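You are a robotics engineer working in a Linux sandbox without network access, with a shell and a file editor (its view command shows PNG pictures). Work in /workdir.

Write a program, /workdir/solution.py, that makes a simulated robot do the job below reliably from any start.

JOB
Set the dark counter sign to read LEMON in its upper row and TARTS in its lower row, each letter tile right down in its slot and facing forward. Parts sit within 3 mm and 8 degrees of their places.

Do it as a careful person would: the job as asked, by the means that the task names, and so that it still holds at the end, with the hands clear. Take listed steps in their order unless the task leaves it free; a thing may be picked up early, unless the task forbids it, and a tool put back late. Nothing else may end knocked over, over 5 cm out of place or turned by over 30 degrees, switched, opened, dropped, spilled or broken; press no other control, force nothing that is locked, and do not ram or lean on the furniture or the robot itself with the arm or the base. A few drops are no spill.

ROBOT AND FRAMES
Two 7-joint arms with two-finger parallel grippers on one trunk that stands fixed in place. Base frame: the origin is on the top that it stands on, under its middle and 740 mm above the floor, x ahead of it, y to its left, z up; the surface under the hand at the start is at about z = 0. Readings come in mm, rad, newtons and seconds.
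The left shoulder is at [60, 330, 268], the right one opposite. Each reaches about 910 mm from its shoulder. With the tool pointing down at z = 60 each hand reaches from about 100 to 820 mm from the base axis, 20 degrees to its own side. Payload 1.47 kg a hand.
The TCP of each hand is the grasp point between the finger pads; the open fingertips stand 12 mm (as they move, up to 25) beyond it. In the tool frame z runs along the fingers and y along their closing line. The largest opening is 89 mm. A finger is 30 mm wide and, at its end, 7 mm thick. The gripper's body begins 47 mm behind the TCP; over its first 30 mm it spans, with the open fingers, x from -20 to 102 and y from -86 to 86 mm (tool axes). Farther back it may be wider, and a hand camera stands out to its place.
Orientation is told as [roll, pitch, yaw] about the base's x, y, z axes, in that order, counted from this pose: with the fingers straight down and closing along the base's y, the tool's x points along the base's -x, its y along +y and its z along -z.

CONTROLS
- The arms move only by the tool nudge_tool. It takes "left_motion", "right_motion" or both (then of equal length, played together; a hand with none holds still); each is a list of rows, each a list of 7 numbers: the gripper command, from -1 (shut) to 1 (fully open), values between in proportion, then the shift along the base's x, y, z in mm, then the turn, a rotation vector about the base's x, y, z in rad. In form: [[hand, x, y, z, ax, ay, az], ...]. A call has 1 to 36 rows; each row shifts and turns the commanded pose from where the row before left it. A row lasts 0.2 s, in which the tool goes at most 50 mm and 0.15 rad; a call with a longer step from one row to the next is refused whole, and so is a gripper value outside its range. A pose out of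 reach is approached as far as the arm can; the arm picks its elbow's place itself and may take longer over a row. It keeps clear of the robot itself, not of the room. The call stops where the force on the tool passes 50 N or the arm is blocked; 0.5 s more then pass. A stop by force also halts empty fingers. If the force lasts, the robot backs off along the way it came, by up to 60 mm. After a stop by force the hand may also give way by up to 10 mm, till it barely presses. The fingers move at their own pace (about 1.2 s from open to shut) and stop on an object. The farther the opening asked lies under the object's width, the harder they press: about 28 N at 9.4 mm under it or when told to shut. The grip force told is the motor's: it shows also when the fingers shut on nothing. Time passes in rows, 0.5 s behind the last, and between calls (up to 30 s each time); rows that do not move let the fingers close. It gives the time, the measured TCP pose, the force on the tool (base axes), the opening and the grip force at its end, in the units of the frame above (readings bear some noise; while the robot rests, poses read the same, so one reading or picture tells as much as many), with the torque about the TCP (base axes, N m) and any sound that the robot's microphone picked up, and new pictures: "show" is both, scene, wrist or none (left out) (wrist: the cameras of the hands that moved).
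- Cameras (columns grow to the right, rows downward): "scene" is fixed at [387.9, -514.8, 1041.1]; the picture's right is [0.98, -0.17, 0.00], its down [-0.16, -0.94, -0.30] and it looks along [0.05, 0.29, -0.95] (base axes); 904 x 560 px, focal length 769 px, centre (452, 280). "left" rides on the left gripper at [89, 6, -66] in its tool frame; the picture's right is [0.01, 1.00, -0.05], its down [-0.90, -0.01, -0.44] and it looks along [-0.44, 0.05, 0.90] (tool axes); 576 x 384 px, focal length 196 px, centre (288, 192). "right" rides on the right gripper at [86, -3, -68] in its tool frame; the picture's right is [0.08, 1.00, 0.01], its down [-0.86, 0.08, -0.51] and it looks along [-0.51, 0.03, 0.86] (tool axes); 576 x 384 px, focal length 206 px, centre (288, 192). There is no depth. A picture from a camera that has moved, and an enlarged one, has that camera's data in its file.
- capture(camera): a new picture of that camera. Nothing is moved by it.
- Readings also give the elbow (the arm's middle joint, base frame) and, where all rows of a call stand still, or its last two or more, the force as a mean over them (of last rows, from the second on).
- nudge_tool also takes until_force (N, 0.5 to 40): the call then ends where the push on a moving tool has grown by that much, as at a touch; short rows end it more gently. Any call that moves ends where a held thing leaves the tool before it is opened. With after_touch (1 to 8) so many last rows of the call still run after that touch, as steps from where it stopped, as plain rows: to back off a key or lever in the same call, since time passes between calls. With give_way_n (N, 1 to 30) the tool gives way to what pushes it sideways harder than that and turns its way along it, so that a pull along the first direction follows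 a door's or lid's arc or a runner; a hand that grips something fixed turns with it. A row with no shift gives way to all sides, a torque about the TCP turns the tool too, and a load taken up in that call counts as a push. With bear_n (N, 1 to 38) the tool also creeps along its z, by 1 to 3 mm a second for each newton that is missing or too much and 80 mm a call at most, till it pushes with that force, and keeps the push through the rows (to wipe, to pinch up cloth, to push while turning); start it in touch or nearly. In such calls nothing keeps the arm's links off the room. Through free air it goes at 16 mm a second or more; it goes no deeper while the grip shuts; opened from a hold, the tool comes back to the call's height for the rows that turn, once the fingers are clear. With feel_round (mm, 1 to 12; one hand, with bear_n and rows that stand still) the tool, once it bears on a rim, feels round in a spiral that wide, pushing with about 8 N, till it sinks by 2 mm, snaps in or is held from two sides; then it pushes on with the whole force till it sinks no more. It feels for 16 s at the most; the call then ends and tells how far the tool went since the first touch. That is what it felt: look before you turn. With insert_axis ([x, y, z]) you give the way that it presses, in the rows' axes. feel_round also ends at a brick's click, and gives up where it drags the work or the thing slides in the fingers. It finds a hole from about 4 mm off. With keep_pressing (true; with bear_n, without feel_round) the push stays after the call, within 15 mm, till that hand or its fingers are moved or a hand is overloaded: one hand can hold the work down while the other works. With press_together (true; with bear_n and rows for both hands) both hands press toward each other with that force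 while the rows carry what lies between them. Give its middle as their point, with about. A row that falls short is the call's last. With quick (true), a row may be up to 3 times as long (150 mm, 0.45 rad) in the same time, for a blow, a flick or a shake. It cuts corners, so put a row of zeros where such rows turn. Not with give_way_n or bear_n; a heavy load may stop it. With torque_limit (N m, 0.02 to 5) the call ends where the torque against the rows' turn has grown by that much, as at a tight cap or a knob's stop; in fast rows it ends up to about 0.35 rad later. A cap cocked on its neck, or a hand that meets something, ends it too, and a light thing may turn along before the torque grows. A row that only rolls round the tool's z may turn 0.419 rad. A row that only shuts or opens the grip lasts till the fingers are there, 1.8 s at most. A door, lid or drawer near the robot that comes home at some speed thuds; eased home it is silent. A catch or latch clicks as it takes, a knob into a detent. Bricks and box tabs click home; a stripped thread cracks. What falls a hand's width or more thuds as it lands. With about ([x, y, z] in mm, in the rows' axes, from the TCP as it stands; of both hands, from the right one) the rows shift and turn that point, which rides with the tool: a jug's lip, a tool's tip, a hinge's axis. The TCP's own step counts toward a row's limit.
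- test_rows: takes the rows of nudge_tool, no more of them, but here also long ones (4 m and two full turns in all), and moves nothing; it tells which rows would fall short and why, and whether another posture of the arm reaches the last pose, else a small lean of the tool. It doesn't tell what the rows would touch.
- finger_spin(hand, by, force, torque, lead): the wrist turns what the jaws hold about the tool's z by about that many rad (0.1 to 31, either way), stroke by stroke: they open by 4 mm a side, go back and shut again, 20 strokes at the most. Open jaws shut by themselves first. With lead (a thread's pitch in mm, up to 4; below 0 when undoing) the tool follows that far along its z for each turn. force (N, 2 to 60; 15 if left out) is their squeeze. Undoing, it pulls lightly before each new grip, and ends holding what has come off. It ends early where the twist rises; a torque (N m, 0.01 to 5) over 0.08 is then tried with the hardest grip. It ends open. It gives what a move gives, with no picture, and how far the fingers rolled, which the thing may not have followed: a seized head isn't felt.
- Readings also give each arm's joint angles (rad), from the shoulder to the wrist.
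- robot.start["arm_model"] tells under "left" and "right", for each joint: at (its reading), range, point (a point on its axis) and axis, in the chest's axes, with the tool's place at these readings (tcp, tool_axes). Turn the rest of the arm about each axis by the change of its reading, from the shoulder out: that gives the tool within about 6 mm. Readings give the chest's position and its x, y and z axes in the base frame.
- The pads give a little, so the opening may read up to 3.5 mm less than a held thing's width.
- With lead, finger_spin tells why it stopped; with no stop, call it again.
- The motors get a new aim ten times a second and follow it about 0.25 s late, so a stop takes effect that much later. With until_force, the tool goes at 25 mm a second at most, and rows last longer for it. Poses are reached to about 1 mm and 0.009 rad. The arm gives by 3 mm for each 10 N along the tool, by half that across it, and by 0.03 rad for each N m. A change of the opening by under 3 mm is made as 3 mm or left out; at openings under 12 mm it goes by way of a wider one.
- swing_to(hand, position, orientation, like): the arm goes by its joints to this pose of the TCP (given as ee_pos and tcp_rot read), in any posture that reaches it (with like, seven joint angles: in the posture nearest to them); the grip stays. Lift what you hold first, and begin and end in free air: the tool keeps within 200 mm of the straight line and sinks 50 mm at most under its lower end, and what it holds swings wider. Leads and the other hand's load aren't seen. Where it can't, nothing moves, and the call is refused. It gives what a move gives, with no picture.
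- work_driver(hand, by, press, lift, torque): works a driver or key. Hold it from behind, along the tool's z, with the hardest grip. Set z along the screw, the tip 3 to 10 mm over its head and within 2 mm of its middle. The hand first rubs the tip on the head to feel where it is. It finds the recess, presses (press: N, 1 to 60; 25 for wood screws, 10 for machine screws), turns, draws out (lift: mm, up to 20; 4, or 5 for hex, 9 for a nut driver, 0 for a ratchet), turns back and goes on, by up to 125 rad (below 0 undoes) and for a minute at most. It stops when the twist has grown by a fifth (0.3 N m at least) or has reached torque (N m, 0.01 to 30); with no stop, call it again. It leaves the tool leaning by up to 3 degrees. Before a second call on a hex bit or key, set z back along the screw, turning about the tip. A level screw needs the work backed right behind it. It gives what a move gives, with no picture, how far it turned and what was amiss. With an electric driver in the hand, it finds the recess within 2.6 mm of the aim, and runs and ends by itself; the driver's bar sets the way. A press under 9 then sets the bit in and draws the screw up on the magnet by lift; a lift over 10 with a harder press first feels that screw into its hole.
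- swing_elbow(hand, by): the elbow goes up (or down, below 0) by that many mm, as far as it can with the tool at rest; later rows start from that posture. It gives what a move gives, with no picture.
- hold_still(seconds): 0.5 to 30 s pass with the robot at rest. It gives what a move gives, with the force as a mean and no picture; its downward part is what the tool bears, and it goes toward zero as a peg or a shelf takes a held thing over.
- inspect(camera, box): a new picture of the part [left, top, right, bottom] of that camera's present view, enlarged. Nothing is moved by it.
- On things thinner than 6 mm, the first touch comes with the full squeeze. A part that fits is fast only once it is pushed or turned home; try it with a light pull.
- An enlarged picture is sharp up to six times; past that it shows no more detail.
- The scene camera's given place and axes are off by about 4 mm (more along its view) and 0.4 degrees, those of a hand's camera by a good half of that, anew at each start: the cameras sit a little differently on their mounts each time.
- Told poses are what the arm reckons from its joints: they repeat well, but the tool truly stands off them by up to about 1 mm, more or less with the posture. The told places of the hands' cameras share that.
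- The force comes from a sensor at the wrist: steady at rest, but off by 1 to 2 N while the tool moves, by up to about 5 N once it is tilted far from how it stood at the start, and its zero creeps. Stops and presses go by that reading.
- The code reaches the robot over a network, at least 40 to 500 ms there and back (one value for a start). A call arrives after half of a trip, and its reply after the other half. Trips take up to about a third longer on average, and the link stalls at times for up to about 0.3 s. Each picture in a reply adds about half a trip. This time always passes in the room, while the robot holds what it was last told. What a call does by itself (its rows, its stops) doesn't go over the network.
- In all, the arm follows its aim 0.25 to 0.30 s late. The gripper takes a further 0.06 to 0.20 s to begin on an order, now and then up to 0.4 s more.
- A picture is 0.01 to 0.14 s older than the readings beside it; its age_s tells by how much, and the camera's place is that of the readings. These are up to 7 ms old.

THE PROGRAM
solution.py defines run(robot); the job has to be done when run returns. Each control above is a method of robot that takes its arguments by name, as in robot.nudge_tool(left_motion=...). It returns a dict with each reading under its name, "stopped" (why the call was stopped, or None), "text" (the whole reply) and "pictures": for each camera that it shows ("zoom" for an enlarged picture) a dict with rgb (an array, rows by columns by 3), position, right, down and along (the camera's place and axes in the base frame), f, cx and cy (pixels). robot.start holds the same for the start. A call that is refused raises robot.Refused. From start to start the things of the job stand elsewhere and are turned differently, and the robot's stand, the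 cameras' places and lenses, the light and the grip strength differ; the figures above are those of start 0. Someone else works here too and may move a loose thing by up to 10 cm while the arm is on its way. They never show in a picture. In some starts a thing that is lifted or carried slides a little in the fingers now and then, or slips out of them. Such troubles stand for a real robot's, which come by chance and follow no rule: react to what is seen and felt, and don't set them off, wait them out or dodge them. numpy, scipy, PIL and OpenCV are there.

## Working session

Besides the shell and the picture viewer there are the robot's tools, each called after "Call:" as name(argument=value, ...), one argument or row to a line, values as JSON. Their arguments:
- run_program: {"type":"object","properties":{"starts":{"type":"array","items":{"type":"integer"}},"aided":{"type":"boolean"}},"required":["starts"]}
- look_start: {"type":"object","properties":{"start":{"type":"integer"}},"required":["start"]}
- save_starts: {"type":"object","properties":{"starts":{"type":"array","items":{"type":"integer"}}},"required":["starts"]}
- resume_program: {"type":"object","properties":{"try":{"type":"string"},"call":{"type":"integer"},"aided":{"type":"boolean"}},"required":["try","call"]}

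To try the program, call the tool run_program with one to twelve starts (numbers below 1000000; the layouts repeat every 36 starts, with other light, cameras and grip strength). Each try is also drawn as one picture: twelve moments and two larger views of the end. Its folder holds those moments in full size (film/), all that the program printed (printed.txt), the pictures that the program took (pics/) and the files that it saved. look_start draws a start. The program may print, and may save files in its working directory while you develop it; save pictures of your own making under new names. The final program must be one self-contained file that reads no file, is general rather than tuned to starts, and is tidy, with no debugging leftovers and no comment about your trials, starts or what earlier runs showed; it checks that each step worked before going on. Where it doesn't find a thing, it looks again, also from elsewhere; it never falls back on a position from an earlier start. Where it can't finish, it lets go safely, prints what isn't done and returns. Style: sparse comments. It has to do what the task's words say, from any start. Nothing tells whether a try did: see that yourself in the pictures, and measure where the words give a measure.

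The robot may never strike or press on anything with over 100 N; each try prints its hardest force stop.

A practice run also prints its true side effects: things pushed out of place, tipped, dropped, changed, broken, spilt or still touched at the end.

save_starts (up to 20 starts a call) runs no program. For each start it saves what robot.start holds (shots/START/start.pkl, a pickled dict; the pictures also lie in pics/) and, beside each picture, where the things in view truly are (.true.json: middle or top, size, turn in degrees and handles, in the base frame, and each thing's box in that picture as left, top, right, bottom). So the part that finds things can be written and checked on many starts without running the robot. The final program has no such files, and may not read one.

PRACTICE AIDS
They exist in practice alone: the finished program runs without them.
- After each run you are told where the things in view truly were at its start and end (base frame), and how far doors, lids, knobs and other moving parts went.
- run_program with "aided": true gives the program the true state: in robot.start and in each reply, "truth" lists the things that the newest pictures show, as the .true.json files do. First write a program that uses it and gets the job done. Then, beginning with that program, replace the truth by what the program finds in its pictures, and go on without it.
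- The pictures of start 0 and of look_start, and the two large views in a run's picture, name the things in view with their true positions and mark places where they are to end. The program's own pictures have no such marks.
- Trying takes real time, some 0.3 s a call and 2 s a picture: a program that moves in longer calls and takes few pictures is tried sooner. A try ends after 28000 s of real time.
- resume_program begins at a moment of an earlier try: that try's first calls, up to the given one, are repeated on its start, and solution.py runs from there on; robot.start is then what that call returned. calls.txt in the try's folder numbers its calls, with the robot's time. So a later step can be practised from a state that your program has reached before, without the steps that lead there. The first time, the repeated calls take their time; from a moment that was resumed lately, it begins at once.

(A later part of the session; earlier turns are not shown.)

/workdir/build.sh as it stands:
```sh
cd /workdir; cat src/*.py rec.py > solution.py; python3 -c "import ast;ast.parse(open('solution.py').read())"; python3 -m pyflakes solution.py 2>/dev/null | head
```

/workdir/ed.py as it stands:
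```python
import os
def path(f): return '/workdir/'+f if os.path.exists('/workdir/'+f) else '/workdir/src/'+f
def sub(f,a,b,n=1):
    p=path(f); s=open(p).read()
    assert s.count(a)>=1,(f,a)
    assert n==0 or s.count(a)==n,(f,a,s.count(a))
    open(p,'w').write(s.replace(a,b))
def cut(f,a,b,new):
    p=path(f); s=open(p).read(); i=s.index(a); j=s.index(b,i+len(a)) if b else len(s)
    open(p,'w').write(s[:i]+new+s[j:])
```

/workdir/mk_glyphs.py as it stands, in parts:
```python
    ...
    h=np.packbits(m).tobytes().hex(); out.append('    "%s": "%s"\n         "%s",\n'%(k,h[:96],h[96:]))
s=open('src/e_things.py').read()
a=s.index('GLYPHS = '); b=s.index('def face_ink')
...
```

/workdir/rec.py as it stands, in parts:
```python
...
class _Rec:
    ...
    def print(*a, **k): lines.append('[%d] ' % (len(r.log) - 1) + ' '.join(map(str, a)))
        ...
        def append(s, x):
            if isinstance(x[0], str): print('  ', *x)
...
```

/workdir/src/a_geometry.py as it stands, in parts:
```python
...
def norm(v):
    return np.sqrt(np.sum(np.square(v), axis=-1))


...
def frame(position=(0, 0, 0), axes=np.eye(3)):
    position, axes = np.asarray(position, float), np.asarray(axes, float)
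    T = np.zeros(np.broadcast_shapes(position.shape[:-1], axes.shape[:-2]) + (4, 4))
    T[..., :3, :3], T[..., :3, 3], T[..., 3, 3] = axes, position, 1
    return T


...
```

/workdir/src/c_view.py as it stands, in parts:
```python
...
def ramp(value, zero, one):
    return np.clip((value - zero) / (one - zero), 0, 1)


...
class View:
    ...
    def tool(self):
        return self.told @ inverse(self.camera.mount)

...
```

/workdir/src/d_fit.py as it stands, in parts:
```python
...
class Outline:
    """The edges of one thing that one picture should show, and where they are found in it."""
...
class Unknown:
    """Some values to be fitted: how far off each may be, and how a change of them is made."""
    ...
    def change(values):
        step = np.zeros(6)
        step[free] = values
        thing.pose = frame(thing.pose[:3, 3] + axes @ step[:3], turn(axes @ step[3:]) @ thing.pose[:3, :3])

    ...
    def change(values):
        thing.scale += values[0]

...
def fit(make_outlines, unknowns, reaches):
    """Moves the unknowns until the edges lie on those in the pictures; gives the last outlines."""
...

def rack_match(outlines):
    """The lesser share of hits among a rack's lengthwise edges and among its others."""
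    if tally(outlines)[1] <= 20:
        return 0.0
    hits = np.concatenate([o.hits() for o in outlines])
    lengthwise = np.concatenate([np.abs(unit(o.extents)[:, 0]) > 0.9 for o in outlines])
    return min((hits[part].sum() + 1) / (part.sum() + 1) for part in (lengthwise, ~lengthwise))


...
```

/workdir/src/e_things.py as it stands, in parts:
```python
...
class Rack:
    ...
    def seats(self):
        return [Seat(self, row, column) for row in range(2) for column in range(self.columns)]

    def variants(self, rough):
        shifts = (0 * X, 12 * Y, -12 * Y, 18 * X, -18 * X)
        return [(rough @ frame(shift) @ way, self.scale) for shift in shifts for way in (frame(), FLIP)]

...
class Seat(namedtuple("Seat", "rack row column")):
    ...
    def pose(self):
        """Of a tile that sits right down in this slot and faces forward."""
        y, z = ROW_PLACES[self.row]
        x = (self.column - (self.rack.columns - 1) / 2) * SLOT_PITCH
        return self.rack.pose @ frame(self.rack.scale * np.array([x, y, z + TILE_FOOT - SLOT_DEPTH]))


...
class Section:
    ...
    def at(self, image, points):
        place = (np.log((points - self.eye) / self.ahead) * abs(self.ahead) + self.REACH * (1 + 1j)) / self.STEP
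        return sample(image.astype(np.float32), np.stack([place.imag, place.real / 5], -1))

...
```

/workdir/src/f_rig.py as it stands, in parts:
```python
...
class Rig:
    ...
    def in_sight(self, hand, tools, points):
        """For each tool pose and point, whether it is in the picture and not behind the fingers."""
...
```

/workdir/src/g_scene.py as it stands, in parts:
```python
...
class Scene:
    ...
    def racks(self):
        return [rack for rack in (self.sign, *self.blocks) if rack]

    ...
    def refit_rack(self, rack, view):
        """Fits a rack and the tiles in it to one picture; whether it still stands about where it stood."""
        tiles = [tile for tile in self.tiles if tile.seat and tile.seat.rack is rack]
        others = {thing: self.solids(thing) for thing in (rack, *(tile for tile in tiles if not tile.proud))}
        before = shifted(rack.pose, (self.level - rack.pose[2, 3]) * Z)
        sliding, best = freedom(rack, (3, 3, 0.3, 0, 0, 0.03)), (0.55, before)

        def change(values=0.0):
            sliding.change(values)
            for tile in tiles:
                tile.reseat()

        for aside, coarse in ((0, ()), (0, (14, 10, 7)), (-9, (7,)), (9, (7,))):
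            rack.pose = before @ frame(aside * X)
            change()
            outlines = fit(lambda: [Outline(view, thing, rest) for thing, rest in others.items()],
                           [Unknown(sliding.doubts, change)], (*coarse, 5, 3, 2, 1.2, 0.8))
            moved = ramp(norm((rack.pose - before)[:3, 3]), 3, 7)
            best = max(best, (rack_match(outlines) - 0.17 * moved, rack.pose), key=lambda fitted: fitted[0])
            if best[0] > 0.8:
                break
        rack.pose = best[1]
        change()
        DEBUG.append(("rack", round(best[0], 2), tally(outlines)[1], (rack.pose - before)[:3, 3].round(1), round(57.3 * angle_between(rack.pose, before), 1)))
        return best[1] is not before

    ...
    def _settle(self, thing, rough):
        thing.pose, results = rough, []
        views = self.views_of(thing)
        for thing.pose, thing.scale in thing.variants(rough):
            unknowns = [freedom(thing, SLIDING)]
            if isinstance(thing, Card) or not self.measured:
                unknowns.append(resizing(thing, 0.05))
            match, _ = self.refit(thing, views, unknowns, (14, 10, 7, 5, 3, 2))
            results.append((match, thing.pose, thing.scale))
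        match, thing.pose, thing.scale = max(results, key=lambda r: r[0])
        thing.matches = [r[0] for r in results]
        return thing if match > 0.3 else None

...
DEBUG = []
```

View /workdir/view/a.png

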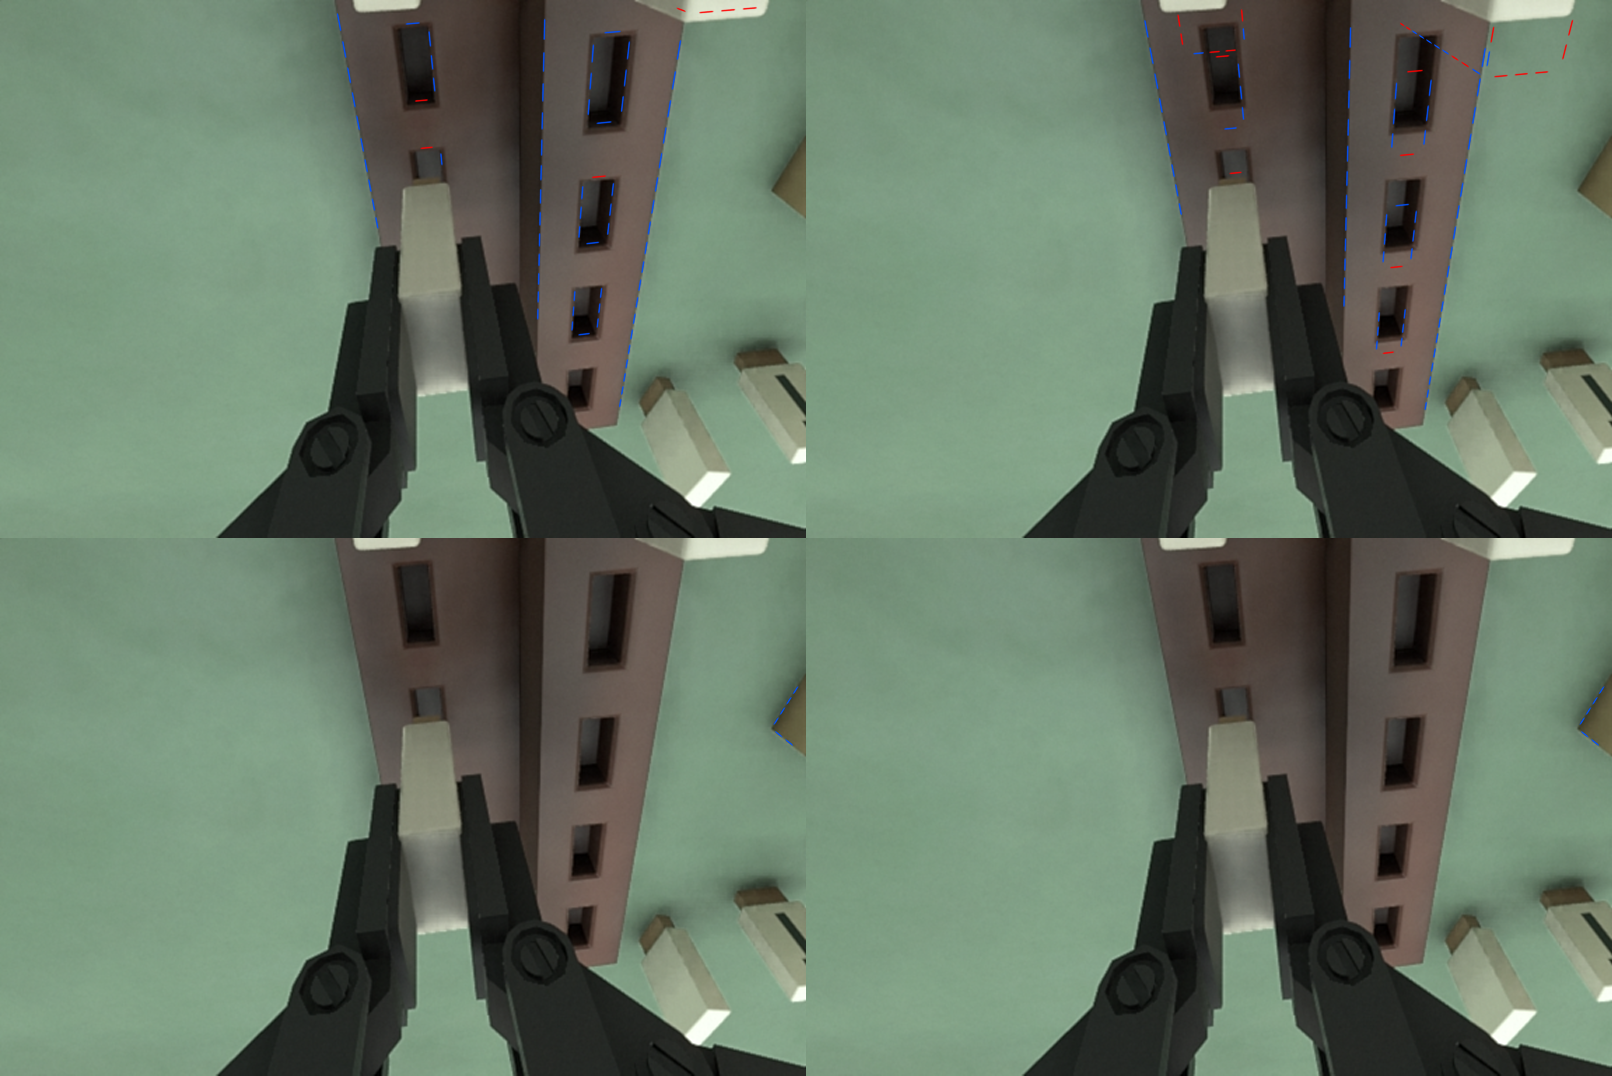

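```bash
cd /workdir && export OMP_NUM_THREADS=1 OPENBLAS_NUM_THREADS=1 && cat t_rack.py && cat > e1.py <<'E'
from ed import *
sub('src/e_things.py','(0 * X, 12 * Y, -12 * Y, 18 * X, -18 * X)','(0 * X, 9 * Y, -9 * Y, 13 * X, -13 * X)')
sub('src/g_scene.py','''            results.append((match, thing.pose, thing.scale))
''','''            results.append((match, thing.pose, thing.scale))
            if match > 0.88:
                break
''')
cut('src/g_scene.py','''        for aside, coarse in ((0, ()), (0, (14''','''        rack.pose = best[1]''','''        def in_sight():
            return [Outline(view, thing, rest) for thing, rest in others.items()]

        expected = sum(len(outline.points) for outline in in_sight())
        if expected < 12:
            return True
        for aside, coarse in ((0, ()), (0, (5, 3)), (0, (14, 10, 7, 5, 3)), (-9, (7, 5, 3)), (9, (7, 5, 3))):
            rack.pose = before @ frame(aside * X)
            change()
            outlines = fit(in_sight, [Unknown(sliding.doubts, change)], (*coarse, 2, 1.2, 0.8))
            rating = rack_match(outlines, min(20, expected / 2)) - 0.27 * ramp(norm((rack.pose - before)[:3, 3]), 3, 7)
            best = max(best, (rating, rack.pose), key=lambda fitted: fitted[0])
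            if coarse and best[0] > 0.8:
                break
''')
sub('src/g_scene.py','''"""Fits a rack and the tiles in it to one picture; whether it still stands about where it stood."""''','''"""Fits a rack and the tiles in it to one picture; False if that shows it gone from its place."""''')
sub('src/d_fit.py','''def rack_match(outlines):''','''def rack_match(outlines, fewest=20):''')
sub('src/d_fit.py','''[1] <= 20:''','''[1] <= fewest:''')
E
PYTHONPATH=. python3 e1.py
cat > t_rack2.py <<'E'
exec(open('lib.py').read())
import sys,re
for d in sys.argv[1:]:
    rows=[]
    for m in re.finditer(r'\[(\d+)\]    rack (\S+) (\d+) \[(.*?)\]',open(d+'/out.txt').read()):
        i=int(m[1]); st,sc,rig,v=at(d,i)
        if v is None: continue
        p=v.tool[:3,3]; rack=min(sc.racks(),key=lambda r:min(norm((s.pose[:3,3]-p)[:2]) for s in r.seats()))
        ok=sc.refit_rack(rack,v); r=DEBUG[-1]; old=np.array(m[4].split(),float)
        rows.append((float(m[2]),r[1],norm((r[3]-old)[:2])))
        if not ok or norm((r[3]-old)[:2])>0.5 or r[1]<0.7: print(d,i,'old',m[2],m[3],old,'new',ok,*r[1:])
    print(d,len(rows),np.mean(rows,0),flush=True)
E
(python3 t_rack2.py runs/028_start1[569] runs/027_start1[12] > /tmp/a.txt 2>&1 &  python3 t_rack2.py runs/028_start2* runs/027_start20 runs/027_start7 > /tmp/b.txt 2>&1; wait); cat /tmp/a.txt /tmp/b.txt
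```

```text
from lib import *
import sys
rng=np.random.default_rng(0); R=[]
def refit(sc,rack,view,reaches,doubts):
    tiles=[t for t in sc.tiles if t.seat and t.seat.rack is rack]
    others={t:sc.solids(t) for t in (rack,*tiles)}
    sl=freedom(rack,doubts)
    def ch(v):
        sl.change(v)
        for t in tiles: t.reseat()
    ch(0*sl.doubts)
    os=fit(lambda:[Outline(view,t,r) for t,r in others.items()],[Unknown(sl.doubts,ch)],reaches)
    if not os: return 0,0,0,0
    h=np.concatenate([o.hits() for o in os]); L=np.concatenate([abs(unit(o.extents)[:,0])>.9 for o in os])
    return h.mean(),h[L].mean(),h[~L].mean(),(~L).sum()
for d in sys.argv[1:]:
    for l in open(d+'/out.txt'):
        if ']    rack' in l and rng.random()<.6:
            i=int(l[1:l.index(']')]); st,sc,rig,v=at(d,i); p=rig.tool(v.camera.name)[:3,3]
            rack=min(sc.racks(),key=lambda r:distance_to(r.solids(),p*(1,1,0)))
            rack.pose[2,3]=sc.level
            m0=refit(sc,rack,v,(5,3,2,1.2,.8),(2,2,.3,0,0,.02)); P=rack.pose.copy(); P[2,3]=sc.level
            if min(m0[:3])<.75: print(d,i,np.round(m0,2)); continue
            for k in range(2):
                sh=P[:3,:3]@(rng.uniform(-12,12),rng.uniform(-8,8)*k,0); Q=frame(P[:3,3]+sh,turn(rng.uniform(-.05,.05)*k*Z)@P[:3,:3]); row=[norm(sh),m0[3]]
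                for re,do in (((5,3,2,1.2,.8),(2,2,.3,0,0,.02)),((14,10,7,5,3,2,1.2,.8),(6,6,.3,0,0,.05))):
                    rack.pose=Q.copy(); m=refit(sc,rack,v,re,do); row+=[norm((rack.pose-P)[:2,3]),*m[:3]]
                R.append(row)
R=np.array(R); print(len(R),'cross count min',np.sort(R[:,1])[:8])
for o in (2,6):
    ok=R[:,o]<1.5; print('ok',ok.mean(),'good min',R[ok,o+1:o+4].min(0),'bad top all',np.sort(R[~ok,o+1])[-6:],'bad top min',np.sort(R[~ok,o+2:o+4].min(1))[-6:])
runs/028_start15 226 old 1.0 71 [-0.5 -0.3  0.5] new True 0.66 113 [-0.5 -0.4  0.6] 0.2
runs/028_start15 331 old 0.78 92 [-0.2  1.1  0.1] new True 1.0 73 [-0.  -0.3  0.1] 0.0
runs/028_start15 44 [0.93 0.93 0.08]
runs/028_start16 212 old 0.55 20 [0. 0. 0.] new True 1.0 20 [ 0.5 -0.1 -0.1] 0.1
runs/028_start16 292 old 0.55 16 [0. 0. 0.] new False 0.55 16 [0. 0. 0.] 0.0
runs/028_start16 356 old 0.55 22 [0. 0. 0.] new True 1.0 20 [ 0.9 -0.5 -0.1] 0.0
runs/028_start16 47 [0.91 0.92 0.07]
runs/028_start19 43 [0.93 0.92 0.04]
runs/027_start11 285 old 0.69 205 [ 0.5 -0.3  0.6] new True 0.69 205 [ 0.5 -0.3  0.6] 0.1
runs/027_start11 44 [0.91 0.9  0.02]
runs/027_start12 119 old 1.0 51 [-0.   0.   0.3] new True 0.92 96 [-0.3  0.5  1.2] 0.1
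runs/027_start12 42 [0.95 0.94 0.03]
runs/028_start22 42 [0.94 0.94 0.03]
runs/028_start23 42 [0.94 0.94 0.04]
runs/028_start24 405 old 0.86 84 [ 0.   0.3 -0.1] new True 0.88 108 [-0.6 -0.1  0.2] 0.6
runs/028_start24 40 [0.93 0.93 0.05]
runs/027_start20 341 old 0.83 208 [-0.4 -0.4  0.6] new True 0.87 250 [-0.6  0.1  1.1] 0.0
runs/027_start20 42 [0.95 0.95 0.04]
runs/027_start7 335 old 0.67 129 [ 0.2 -0.8  0.6] new True 0.67 141 [ 0.3 -0.8  0.7] 0.1
runs/027_start7 621 old 0.65 259 [0.3 0.4 1.4] new True 0.65 293 [0.5 0.2 1.2] 0.1
runs/027_start7 47 [0.9  0.9  0.04]
```

```bash
cd /workdir && cat src/f_rig.py
```

```text
# ---------------------------------------------------------------- moving the arms

TRAVEL_FLOOR, CEILING, ARM_GAP = 120.0, 850.0, 45.0
SWING_LEAN = -0.8  # with the upper arm farther back, a swing may end in another posture
JOINT_SWEEP = np.array([600.0, 650, 500, 550, 300, 280, 120])
STIFFNESS = 2.0  # N per mm by which the arm gives
NO_BALLS = np.zeros((0, 4))
REST_SHAPES = ((-0.75, 2.15), (-0.45, 2.1), (-0.1, 1.75), (-0.2, 1.2), (-0.75, 1.85), (-0.5, 1.55))
REST_POSTURES = np.array([(heading, pitch, 0, elbow, 0, np.pi - pitch - elbow, 0)
                          for heading in np.arange(-2.8, 2.81, 0.2) for pitch, elbow in REST_SHAPES])


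def other(hand):
    return HANDS[1 - HANDS.index(hand)]


def joint_distance(a, b):
    return norm((a - b) * JOINT_SWEEP)


def joint_line(a, b):
    return np.linspace(a, b, 2 + int(joint_distance(a, b) / 18))


def along_path(path):
    return np.vstack([joint_line(a, b) for a, b in zip(path, path[1:])])


def ball_gaps(a, a_radii, b, b_radii):
    """Least gap between two batches of balls."""
    squares = np.sum(a * a, -1)[..., None] + np.sum(b * b, -1)[..., None, :] - 2 * a @ np.swapaxes(b, -1, -2)
    return (np.sqrt(np.maximum(squares, 0)) - a_radii[:, None] - b_radii).min((-1, -2))


class Rig:
    """The robot with its readings, its cameras and collision-free motion."""

    def __init__(self, robot, scene):
        self.robot, self.scene, self.now = robot, scene, robot.start
        self.random = np.random.default_rng(0)
        self.arms = {h: Arm(robot.start["arm_model"][h], robot.start["chest position"]) for h in HANDS}
        self.aim = {h: self.tool(h) for h in HANDS}
        self.grip = {h: FULL_OPEN for h in HANDS}
        self.held = dict.fromkeys(HANDS)  # tiles, posed in the tool's frame
        self.cameras = {name: Camera(name, p, self.aim.get(name)) for name, p in robot.start["pictures"].items()}
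        self.palm = {h: palm_balls(self.cameras[h].mount[:3, 3]) for h in HANDS}
        self.body = scene.body = trunk_solids() + self.arms["left"].base + self.arms["right"].base
        self.pillars = [box(frame(arm.shoulder), (-50, -50, -250), (50, 50, 50), 50) for arm in self.arms.values()]

    def joints(self, hand):
        return np.array(self.now[f"{hand}_joint angles"], float)

    def tool(self, hand):
        axes = Rotation.from_euler("xyz", self.now[f"{hand}_tcp_rot"]).as_matrix() @ TOOL_DOWN
        return frame(self.now[f"{hand}_ee_pos"], axes)

    def width(self, hand):
        return float(np.clip(self.now[f"{hand}_width"], 0, FULL_OPEN))

    def carried(self, hand):
        """The held tile as it hangs in the room."""
        return self.held[hand].placed(self.tool(hand) @ self.held[hand].pose)

    def rough_balls(self, hand, q=None):
        tile = self.held[hand]
        load = np.c_[apply(tile.pose, [0 * Z, -26 * Z]), (29, 16)] if tile else NO_BALLS
        on_tool = np.vstack([self.palm[hand], rough_finger_balls(self.width(hand)), load])
        return self.arms[hand].balls(self.joints(hand) if q is None else q, on_tool)

    def view(self, name, picture, enlarged=False):
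        solids, balls = self.body, []
        for hand in HANDS:
            solids = solids + hand_solids(self.tool(hand), self.width(hand))
            solids += self.carried(hand).solids() if self.held[hand] else []
            centres, radii = self.arms[hand].balls(self.joints(hand), NO_BALLS if hand == name else self.palm[hand])
            balls.append(np.c_[centres[0], radii])
        return View(self.cameras[name], picture, enlarged, solids, np.vstack(balls), self.scene)

    def photo(self, name):
        return self.view(name, self.robot.capture(camera=name)["pictures"][name])

    def close_up(self, hand, points):
        """An enlarged picture of the part of the hand camera's view that holds the points."""
        camera = self.cameras[hand]
        local = apply(inverse(self.tool(hand) @ camera.mount @ camera.correction()), points)
        pixels = np.clip(camera.centre + camera.f * local[:, :2] / np.maximum(local[:, 2:], 1), 0, camera.size)
        half = camera.size / 2 * np.clip(np.max((np.ptp(pixels, axis=0) + 4) / camera.size), 1 / 6, 1)
        middle = np.clip((pixels.min(0) + pixels.max(0)) / 2, half, camera.size - half)
        part = [int(round(v)) for v in (*(middle - half), *(middle + half))]
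        return self.view(hand, self.robot.inspect(camera=hand, box=part)["pictures"]["zoom"], True)

    def _robot_room(self, centres, radii, margin):
        """Room left to the wall, the trunk, both arms' bases and the arm's own upper links."""
        link = np.r_[LINK_BALLS[:, 0], np.full(len(radii) - len(LINK_BALLS), 7)]
        wall = self.scene.counter.from_wall(centres) - radii - np.where(link <= 2, 8, 22)
        moving, outer, inner = link >= 3, link >= 5, link <= 2
        body = np.minimum(distance_to(self.body, centres[:, moving]), distance_to(self.pillars, centres[:, moving]) - 23)
        own = ball_gaps(centres[:, outer], radii[outer], centres[:, inner], radii[inner]) - 10
        hand_balls, forearm = link == 7, (link == 3) | (link == 4)
        folded = ball_gaps(centres[:, hand_balls], radii[hand_balls], centres[:, forearm], radii[forearm])
        return np.minimum(wall[:, 2:].min(1), np.min([(body - radii[moving]).min(1), own, folded], 0) - margin)

    def travel_room(self, hand, q, least_lean=SWING_LEAN):
        """Room to spare, in mm, for passing through these postures above all the low things."""
        centres, radii = self.rough_balls(hand, q)
        floor = np.minimum(centres[..., 2] - TRAVEL_FLOOR, CEILING - centres[..., 2]) - radii
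        things = distance_to(self.scene.tall_solids(), centres[:, 8:]) - radii[8:] - 18
        lean = 200 * (np.atleast_2d(q)[:, 1] - least_lean)
        room = np.min([floor.min(1), things.min(1), lean, self._robot_room(centres, radii, 16)], 0)
        return np.minimum(room, self.scene.counter.inset(centres[:, -1]) - 60) if self.held[hand] else room

    def work_room(self, hand, q, solids):
        """Room to spare for the links and the palm during slow work near the things."""
        centres, radii = self.arms[hand].balls(q, self.palm[hand])
        gaps = np.minimum(distance_to(solids, centres[:, 8:]), centres[:, 8:, 2] - self.scene.level) - radii[8:]
        return np.minimum(gaps.min(1) - 5, self._robot_room(centres, radii, 6))

    def padded_balls(self, hand, q=None):
        """The arm's balls with its share of the gap that the arms keep; the shoulder stays put and needs less."""
        centres, radii = self.rough_balls(hand, q)
        return centres, radii + np.interp(np.arange(len(radii)), (1, 8), (0, ARM_GAP / 2))

    def arm_gap(self, hand, q):
        return ball_gaps(*self.padded_balls(hand, q), *self.padded_balls(other(hand)))

    def plan_path(self, hand, goal, past_arm):
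        """Postures on a free way to the goal, or None; near its ends the way may be as tight as they are."""
        arm, start = self.arms[hand], self.joints(hand)

        def room(q):
            return np.minimum(self.travel_room(hand, q, -np.pi), self.arm_gap(hand, q) if past_arm else np.inf)

        def free_part(a, b):
            q = joint_line(a, b)
            eased = np.min([lack * ramp(joint_distance(q, end), 200, 60) for end, lack in zip(ends, lacks)], 0)
            return np.cumprod(room(q) >= eased).mean()

        ends = np.array([start, goal])
        lacks = np.minimum(room(ends), 0) - 2
        if lacks[1] < -20:
            return None
        if free_part(start, goal) == 1:
            return [start, goal]
        trees = [[[start]], [[goal]]]
        for attempt in range(900):
            grown = attempt % 2
            if attempt < 6:
                raised = shifted(arm.pose(ends[grown]), Z * 60 * (1 + attempt // 2))
                wish = arm.follow(raised, ends[grown])[0][0]
            elif attempt % 6 < 2:
                wish = np.r_[self.random.choice(REST_POSTURES)[:6], ends[grown][6]]
            else:
                spread = min(0.25 + attempt / 200, 1.2)
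                wish = start + self.random.random(7) * (goal - start) + self.random.normal(0, spread, 7)
            wish = np.clip(wish, arm.limits[:, 0] + 0.1, arm.limits[:, 1] - 0.1)
            wish[1] = max(wish[1], SWING_LEAN + 0.05)
            branch = min(trees[grown], key=lambda b: joint_distance(b[-1], wish))
            step = (wish - branch[-1]) * min(1, 400 / max(joint_distance(branch[-1], wish), 1))
            part = free_part(branch[-1], branch[-1] + step)
            if part < 0.25:
                continue
            trees[grown].append(branch + [branch[-1] + step * (part - 0.1)])
            facing = min(trees[1 - grown], key=lambda b: joint_distance(b[-1], trees[grown][-1][-1]))
            if free_part(trees[grown][-1][-1], facing[-1]) == 1:
                path = trees[grown][-1] + facing[::-1]
                return self._shortened(path[::-1] if grown else path, free_part)
        return None

    @staticmethod
    def _shortened(path, free_part):
        short, at = [path[0]], 0
        while at < len(path) - 1:
            at = next(k for k in range(len(path) - 1, at, -1) if k == at + 1 or free_part(path[at], path[k]) == 1)
            short.append(path[at])
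        return short

    def _swing(self, hand, a, b):
        """Goes from a to b by the joints, in parts that stay near the straight line and that the arm accepts."""
        track = self.arms[hand].pose(np.linspace(a, b, 9))
        places = track[:, :3, 3]
        direct = (norm(places - np.linspace(places[0], places[-1], 9)).max() < 130
                  and places[:, 2].min() > places[[0, -1], 2].min() - 25)
        if direct:
            angles = Rotation.from_matrix(track[-1, :3, :3] @ TOOL_DOWN).as_euler("xyz")
            try:
                self.now = self.robot.swing_to(hand=hand, position=places[-1].tolist(), orientation=angles.tolist(),
                                               like=b.tolist())
            except self.robot.Refused as refusal:
                if joint_distance(a, b) < 60:
                    raise Trouble(f"a swing was refused: {refusal}") from None
                direct = False
        if not direct:
            self._run_path(hand, [a, (a + b) / 2, b])
            return
        self.aim[hand] = self.tool(hand) if self.now["stopped"] else track[-1]
        if self.now["stopped"]:
            raise Surprise(f"a swing ended early: {self.now['stopped']}")
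        if norm(self.rough_balls(hand)[0] - self.rough_balls(hand, b)[0]).max() > 60:
            raise Trouble("the arm took another posture")

    def _run_path(self, hand, path):
        for a, b in zip(path, path[1:]):
            if joint_distance(a, b) > 3:
                self._swing(hand, a, b)

    def go(self, hand, goal, then=(), alone=False):
        """Travels to a posture; the other arm first makes way for that and for the postures to follow."""
        then, idle = np.vstack([goal, *then]), other(hand)
        for _ in range(2):
            path = self.plan_path(hand, goal, alone)
            if path is None:
                raise Trouble("no free way for the arm")
            if not (alone or self.make_way(idle, np.vstack([along_path(path)[1::2], then]))):
                path = self.make_way(idle, then) and self.plan_path(hand, goal, True)
            if path:
                return self._run_path(hand, path)
            self.make_way(hand, REST_POSTURES[::len(REST_SHAPES)])
        raise Trouble("the other arm cannot make way")

    def make_way(self, hand, needed):
        """Parks this arm clear of the other arm's needed postures; whether it is clear of them."""
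        if self.arm_gap(other(hand), needed).min() >= 0:
            return True
        now, wanted = self.joints(hand), self.padded_balls(other(hand), needed)
        rests = REST_POSTURES + np.clip(now[6], -2.5, 2.5) * np.eye(7)[6]
        rests = np.vstack([rests, rests + self.random.uniform(-1, 1, rests.shape) * (0.1, 0.1, 1.2, 0.3, 0.5, 0.4, 0.5)])
        rests = rests[np.minimum(self.travel_room(hand, rests), self.arm_gap(hand, rests)) > 0]
        gaps = np.array([ball_gaps(*self.padded_balls(hand, q), *wanted).min() for q in rests])
        inward = -rests[:, 0] * np.sign(self.arms[hand].shoulder[1])
        cost = (0.3 * joint_distance(rests, now) - 2 * np.minimum(gaps, 135) + 600 * ramp(inward, -1.0, 2.0)
                + 200 * (rests[:, 2] != 0))
        cost[gaps <= 0] = np.inf
        for _ in range(min(3, np.sum(gaps > 0))):
            rest = rests[cost.argmin()]
            if path := self.plan_path(hand, rest, True):
                self._run_path(hand, path)
                return True
            cost += 900 * ramp(np.abs(rests[:, 0] - rest[0]), 1.5, 0.3)
        return False

    def rows(self, hand, poses, step):
        rows, at = [], self.aim[hand]
        for T in poses:
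            shift, spin = T[:3, 3] - at[:3, 3], turn_of(T[:3, :3] @ at[:3, :3].T)
            count = 1 + int(max(norm(shift) / step, norm(spin) / min(0.12, step / 60)))
            rows += [[float(v) for v in (2 * self.grip[hand] / FULL_OPEN - 1, *shift / count, *spin / count)]] * count
            at = T
        return rows

    def line(self, hand, *poses, step=16.0, **options):
        """Moves straight through the poses; gives the reason if it was stopped."""
        rows = self.rows(hand, poses, step)
        for first in range(0, len(rows), 36):
            self.now = self.robot.nudge_tool(**{f"{hand}_motion": rows[first:first + 36]}, **options)
            if self.now["stopped"]:
                self.aim[hand] = self.tool(hand)
                return self.now["stopped"]
        self.aim[hand] = poses[-1]
        return "the arm fell short" if norm(self.tool(hand)[:3, 3] - poses[-1][:3, 3]) > 8 else None

    def move(self, hand, *poses, **options):
        if stopped := self.line(hand, *poses, **options):
            raise (Surprise if self.now["stopped"] else Trouble)(f"a move ended early: {stopped}")

    def creep(self, hand, *poses):
        self.move(hand, *poses, step=5.0, until_force=7.0)

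    def load(self, hand):
        return float(self.now[f"{hand}_contact_force"][2])

    def feel_down(self, hand, force):
        """Feels round for the hole under the held thing; whether it was felt to enter."""
        free = self.load(hand)
        self.now = self.robot.nudge_tool(**{f"{hand}_motion": self.rows(hand, [self.aim[hand]] * 3, 1)},
                                         bear_n=force, feel_round=2.5, insert_axis=[0, 0, -1])
        self.aim[hand] = shifted(self.tool(hand), (free - self.load(hand)) / STIFFNESS * Z)
        return "sank" in (self.now["stopped"] or "")

    def bear(self, hand, place, force):
        """Presses down in small steps, steering for the place, until the tool is there or meets that force."""
        for _ in range(20):
            way = place - self.tool(hand)[:3, 3]
            last = way[2] > 0 or self.load(hand) > force
            shift = np.r_[np.clip(0.8 * way[:2], -2, 2), 0 if last else -2.4]
            self.line(hand, shifted(self.aim[hand], shift), step=1.3)
            DEBUG.append(("bear", (self.tool(hand)[:3, 3] - place).round(1), self.now[f"{hand}_contact_force"]))
            if last or self.now["stopped"]:
                break

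    def is_caught(self, hand, free):
        """Lifts a little; whether more than the tile's weight hangs on the hand."""
        height = self.tool(hand)[2, 3]
        for _ in range(5):
            self.line(hand, shifted(self.aim[hand], 4 * Z), step=2.1)
            if self.load(hand) < free - 2.8:
                return True
            if self.tool(hand)[2, 3] > height + 3:
                break
        return False

    def back_off(self, hand, pose):
        """Goes to a pose just out of touch, where the arm is at its aim again."""
        self.line(hand, pose, step=4.0)
        self.aim[hand] = self.tool(hand)

    def set_grip(self, hand, width):
        if abs(width - self.grip[hand]) > 1:
            self.grip[hand] = float(width)
            self.line(hand, self.aim[hand])

    def travel_cost(self, hand, q):
        travel = np.abs(q - self.joints(hand))
        upright, flipped = np.abs(q[:, 1]) < 0.07, ramp(q[:, 5], 0.4, 0) + ramp(np.abs(q[:, 4]), 1.3, 2.3)
        return travel.max(1) + 0.3 * travel.sum(1) + 3.0 * (self.arm_gap(hand, q) < 0) + 2.0 * upright + 8.0 * flipped

    def stations(self, hand, tools):
        """Free postures for the tool poses: (pose index, joints, cost of getting there)."""
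        index, q = self.arms[hand].postures(tools, (0.0, self.random.uniform(-0.7, 0.7)))
        if len(q):
            free = (self.travel_room(hand, q) > 3) & (self.arms[hand].slack(q) > 0.12)
            index, q = index[free], q[free]
        if not len(q):
            return index, q, np.zeros(0)
        return index, q, self.travel_cost(hand, q)

    def tools_at(self, hand, eyes, lean):
        """Tool poses that put the camera at the eyes, pointing down within lean and turned at random."""
        count = len(eyes)
        tilt = np.c_[self.random.uniform(-lean, lean, (count, 2)), np.zeros(count)]
        axes = turn(tilt) @ turn(np.outer(self.random.uniform(-np.pi, np.pi, count), Z)) @ TOOL_DOWN
        return frame(eyes - axes @ self.cameras[hand].mount[:3, 3], axes)

    def in_sight(self, hand, tools, points):
        """For each tool pose and point, whether it is in the picture and not behind the fingers."""
        camera = self.cameras[hand]
        local = apply(inverse(tools @ camera.mount), points)
        pixels = camera.f * local[..., :2] / np.maximum(local[..., 2:], 1)
        fingers = hand_solids(frame(), self.width(hand))
        return (np.all(np.abs(pixels) < camera.size / 2 - 8, -1)
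                & ~hidden(camera.mount[:3, 3], apply(inverse(tools), points), fingers, 5))

    def seek_view(self, hands, eyes, points, gain):
        """Takes a camera to an eye with a high gain(eyes, which points they see); gives that hand and that gain."""
        scene = self.scene
        eyes = eyes[(scene.counter.from_wall(eyes) > 50) & (distance_to(self.body + scene.tall_solids(), eyes) > 70)]
        shoulders = [box(frame(arm.shoulder), (-65, -65, -60), (65, 65, 55), 65) for arm in self.arms.values()]
        clear = ~hidden(eyes[:, None], points, self.body + shoulders + scene.solids())
        promise, stuck = gain(eyes, clear), []
        for attempt in range(4):
            options = []
            for hand in hands:
                chance = promise ** (4 - attempt) * ramp(norm(eyes - self.arms[hand].shoulder), 900, 700)
                if chance.sum() > 0:
                    pick = self.random.choice(len(eyes), 600, p=chance / chance.sum())
                    tools = self.tools_at(hand, eyes[pick], 0.35 + 0.15 * attempt)
                    gains = gain(eyes[pick], clear[pick] & self.in_sight(hand, tools, points))
                    top = np.argsort(-gains)[:250]
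                    index, q, cost = self.stations(hand, tools[top])
                    cost += 10 * stuck.count(hand) ** 2
                    options += [(g / (1 + 0.1 * c), g, hand, p) for g, c, p in zip(gains[top][index], cost, q) if g > 0]
            for _, gained, hand, q in sorted(options, key=lambda o: -o[0])[:2]:
                try:
                    self.go(hand, q)
                    return hand, gained
                except Surprise:
                    raise
                except Trouble:
                    stuck.append(hand)
        return None, 0.0

    def eyes_over(self, points, spread, low, high, count=1200):
        eyes = points[self.random.integers(len(points), size=count)] + self.random.uniform(-spread, spread, (count, 3))
        return np.c_[eyes[:, :2], self.random.uniform(low, high, count)]

    def trace(self, hand, q, tools):
        """Joints (n, steps, 7) of straight moves through the tool poses (n, steps), and whether they can be made."""
        arm, passed, possible = self.arms[hand], [], True
        for k in range(tools.shape[1]):
            before, (q, reached) = q, arm.follow(tools[:, k], q, rounds=12)
            possible = possible & reached & (arm.slack(q) > 0.05) & (np.abs(q - before).max(-1) < 0.6)
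            passed.append(q)
        return np.stack(passed, 1), possible

    def rise(self, hand, height):
        """Brings all of the hand above the height: straight up if the arm can, else by a swing."""
        centres, radii = self.rough_balls(hand)
        lack = height - np.min(centres[0, len(LINK_BALLS):, 2] - radii[len(LINK_BALLS):])
        if lack <= 0:
            return
        tools = shifted(self.aim[hand], np.outer(np.linspace(0, lack, 6), Z))
        q, possible = self.trace(hand, self.joints(hand), tools[None])
        room = self.travel_room(hand, q[0])
        if possible[0] and room.min() > min(room[0], 0) - 5 and not self.line(hand, tools[-1], step=30):
            return
        eyes = self.eyes_over(tools[:, :3, 3], 250, height + 130, height + 160, 200)
        _, q, cost = self.stations(hand, self.tools_at(hand, eyes, 0.2))
        if len(q):
            self.go(hand, q[cost.argmin()])
```

```bash
cd /workdir && sh build.sh && python3 -c "import ast;ast.parse(open('solution.py').read())" && df -h /workdir | tail -1 && du -sh runs && cat summ.sh
```

```text
/dev/vda        252G  6.8G   75G   9% /
5.1G	runs
for d in "$@"; do echo "== $d"; grep -E "touch|push|feel|sits|press|Trying|proof|carry|Trace" $d/out.txt | sed -E 's/ +/ /g; s/(touch|push|feel) \[ ?[^ ]+ [^ ]+ ([^] ]+) ?\].*/\1 \2/' | cut -c1-70 | awk '/carry/{printf "\n%s", $1 $3; next} {$1=""; printf "%s", $0}' | sed 's/Trying again:/!/g'; echo; done
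```

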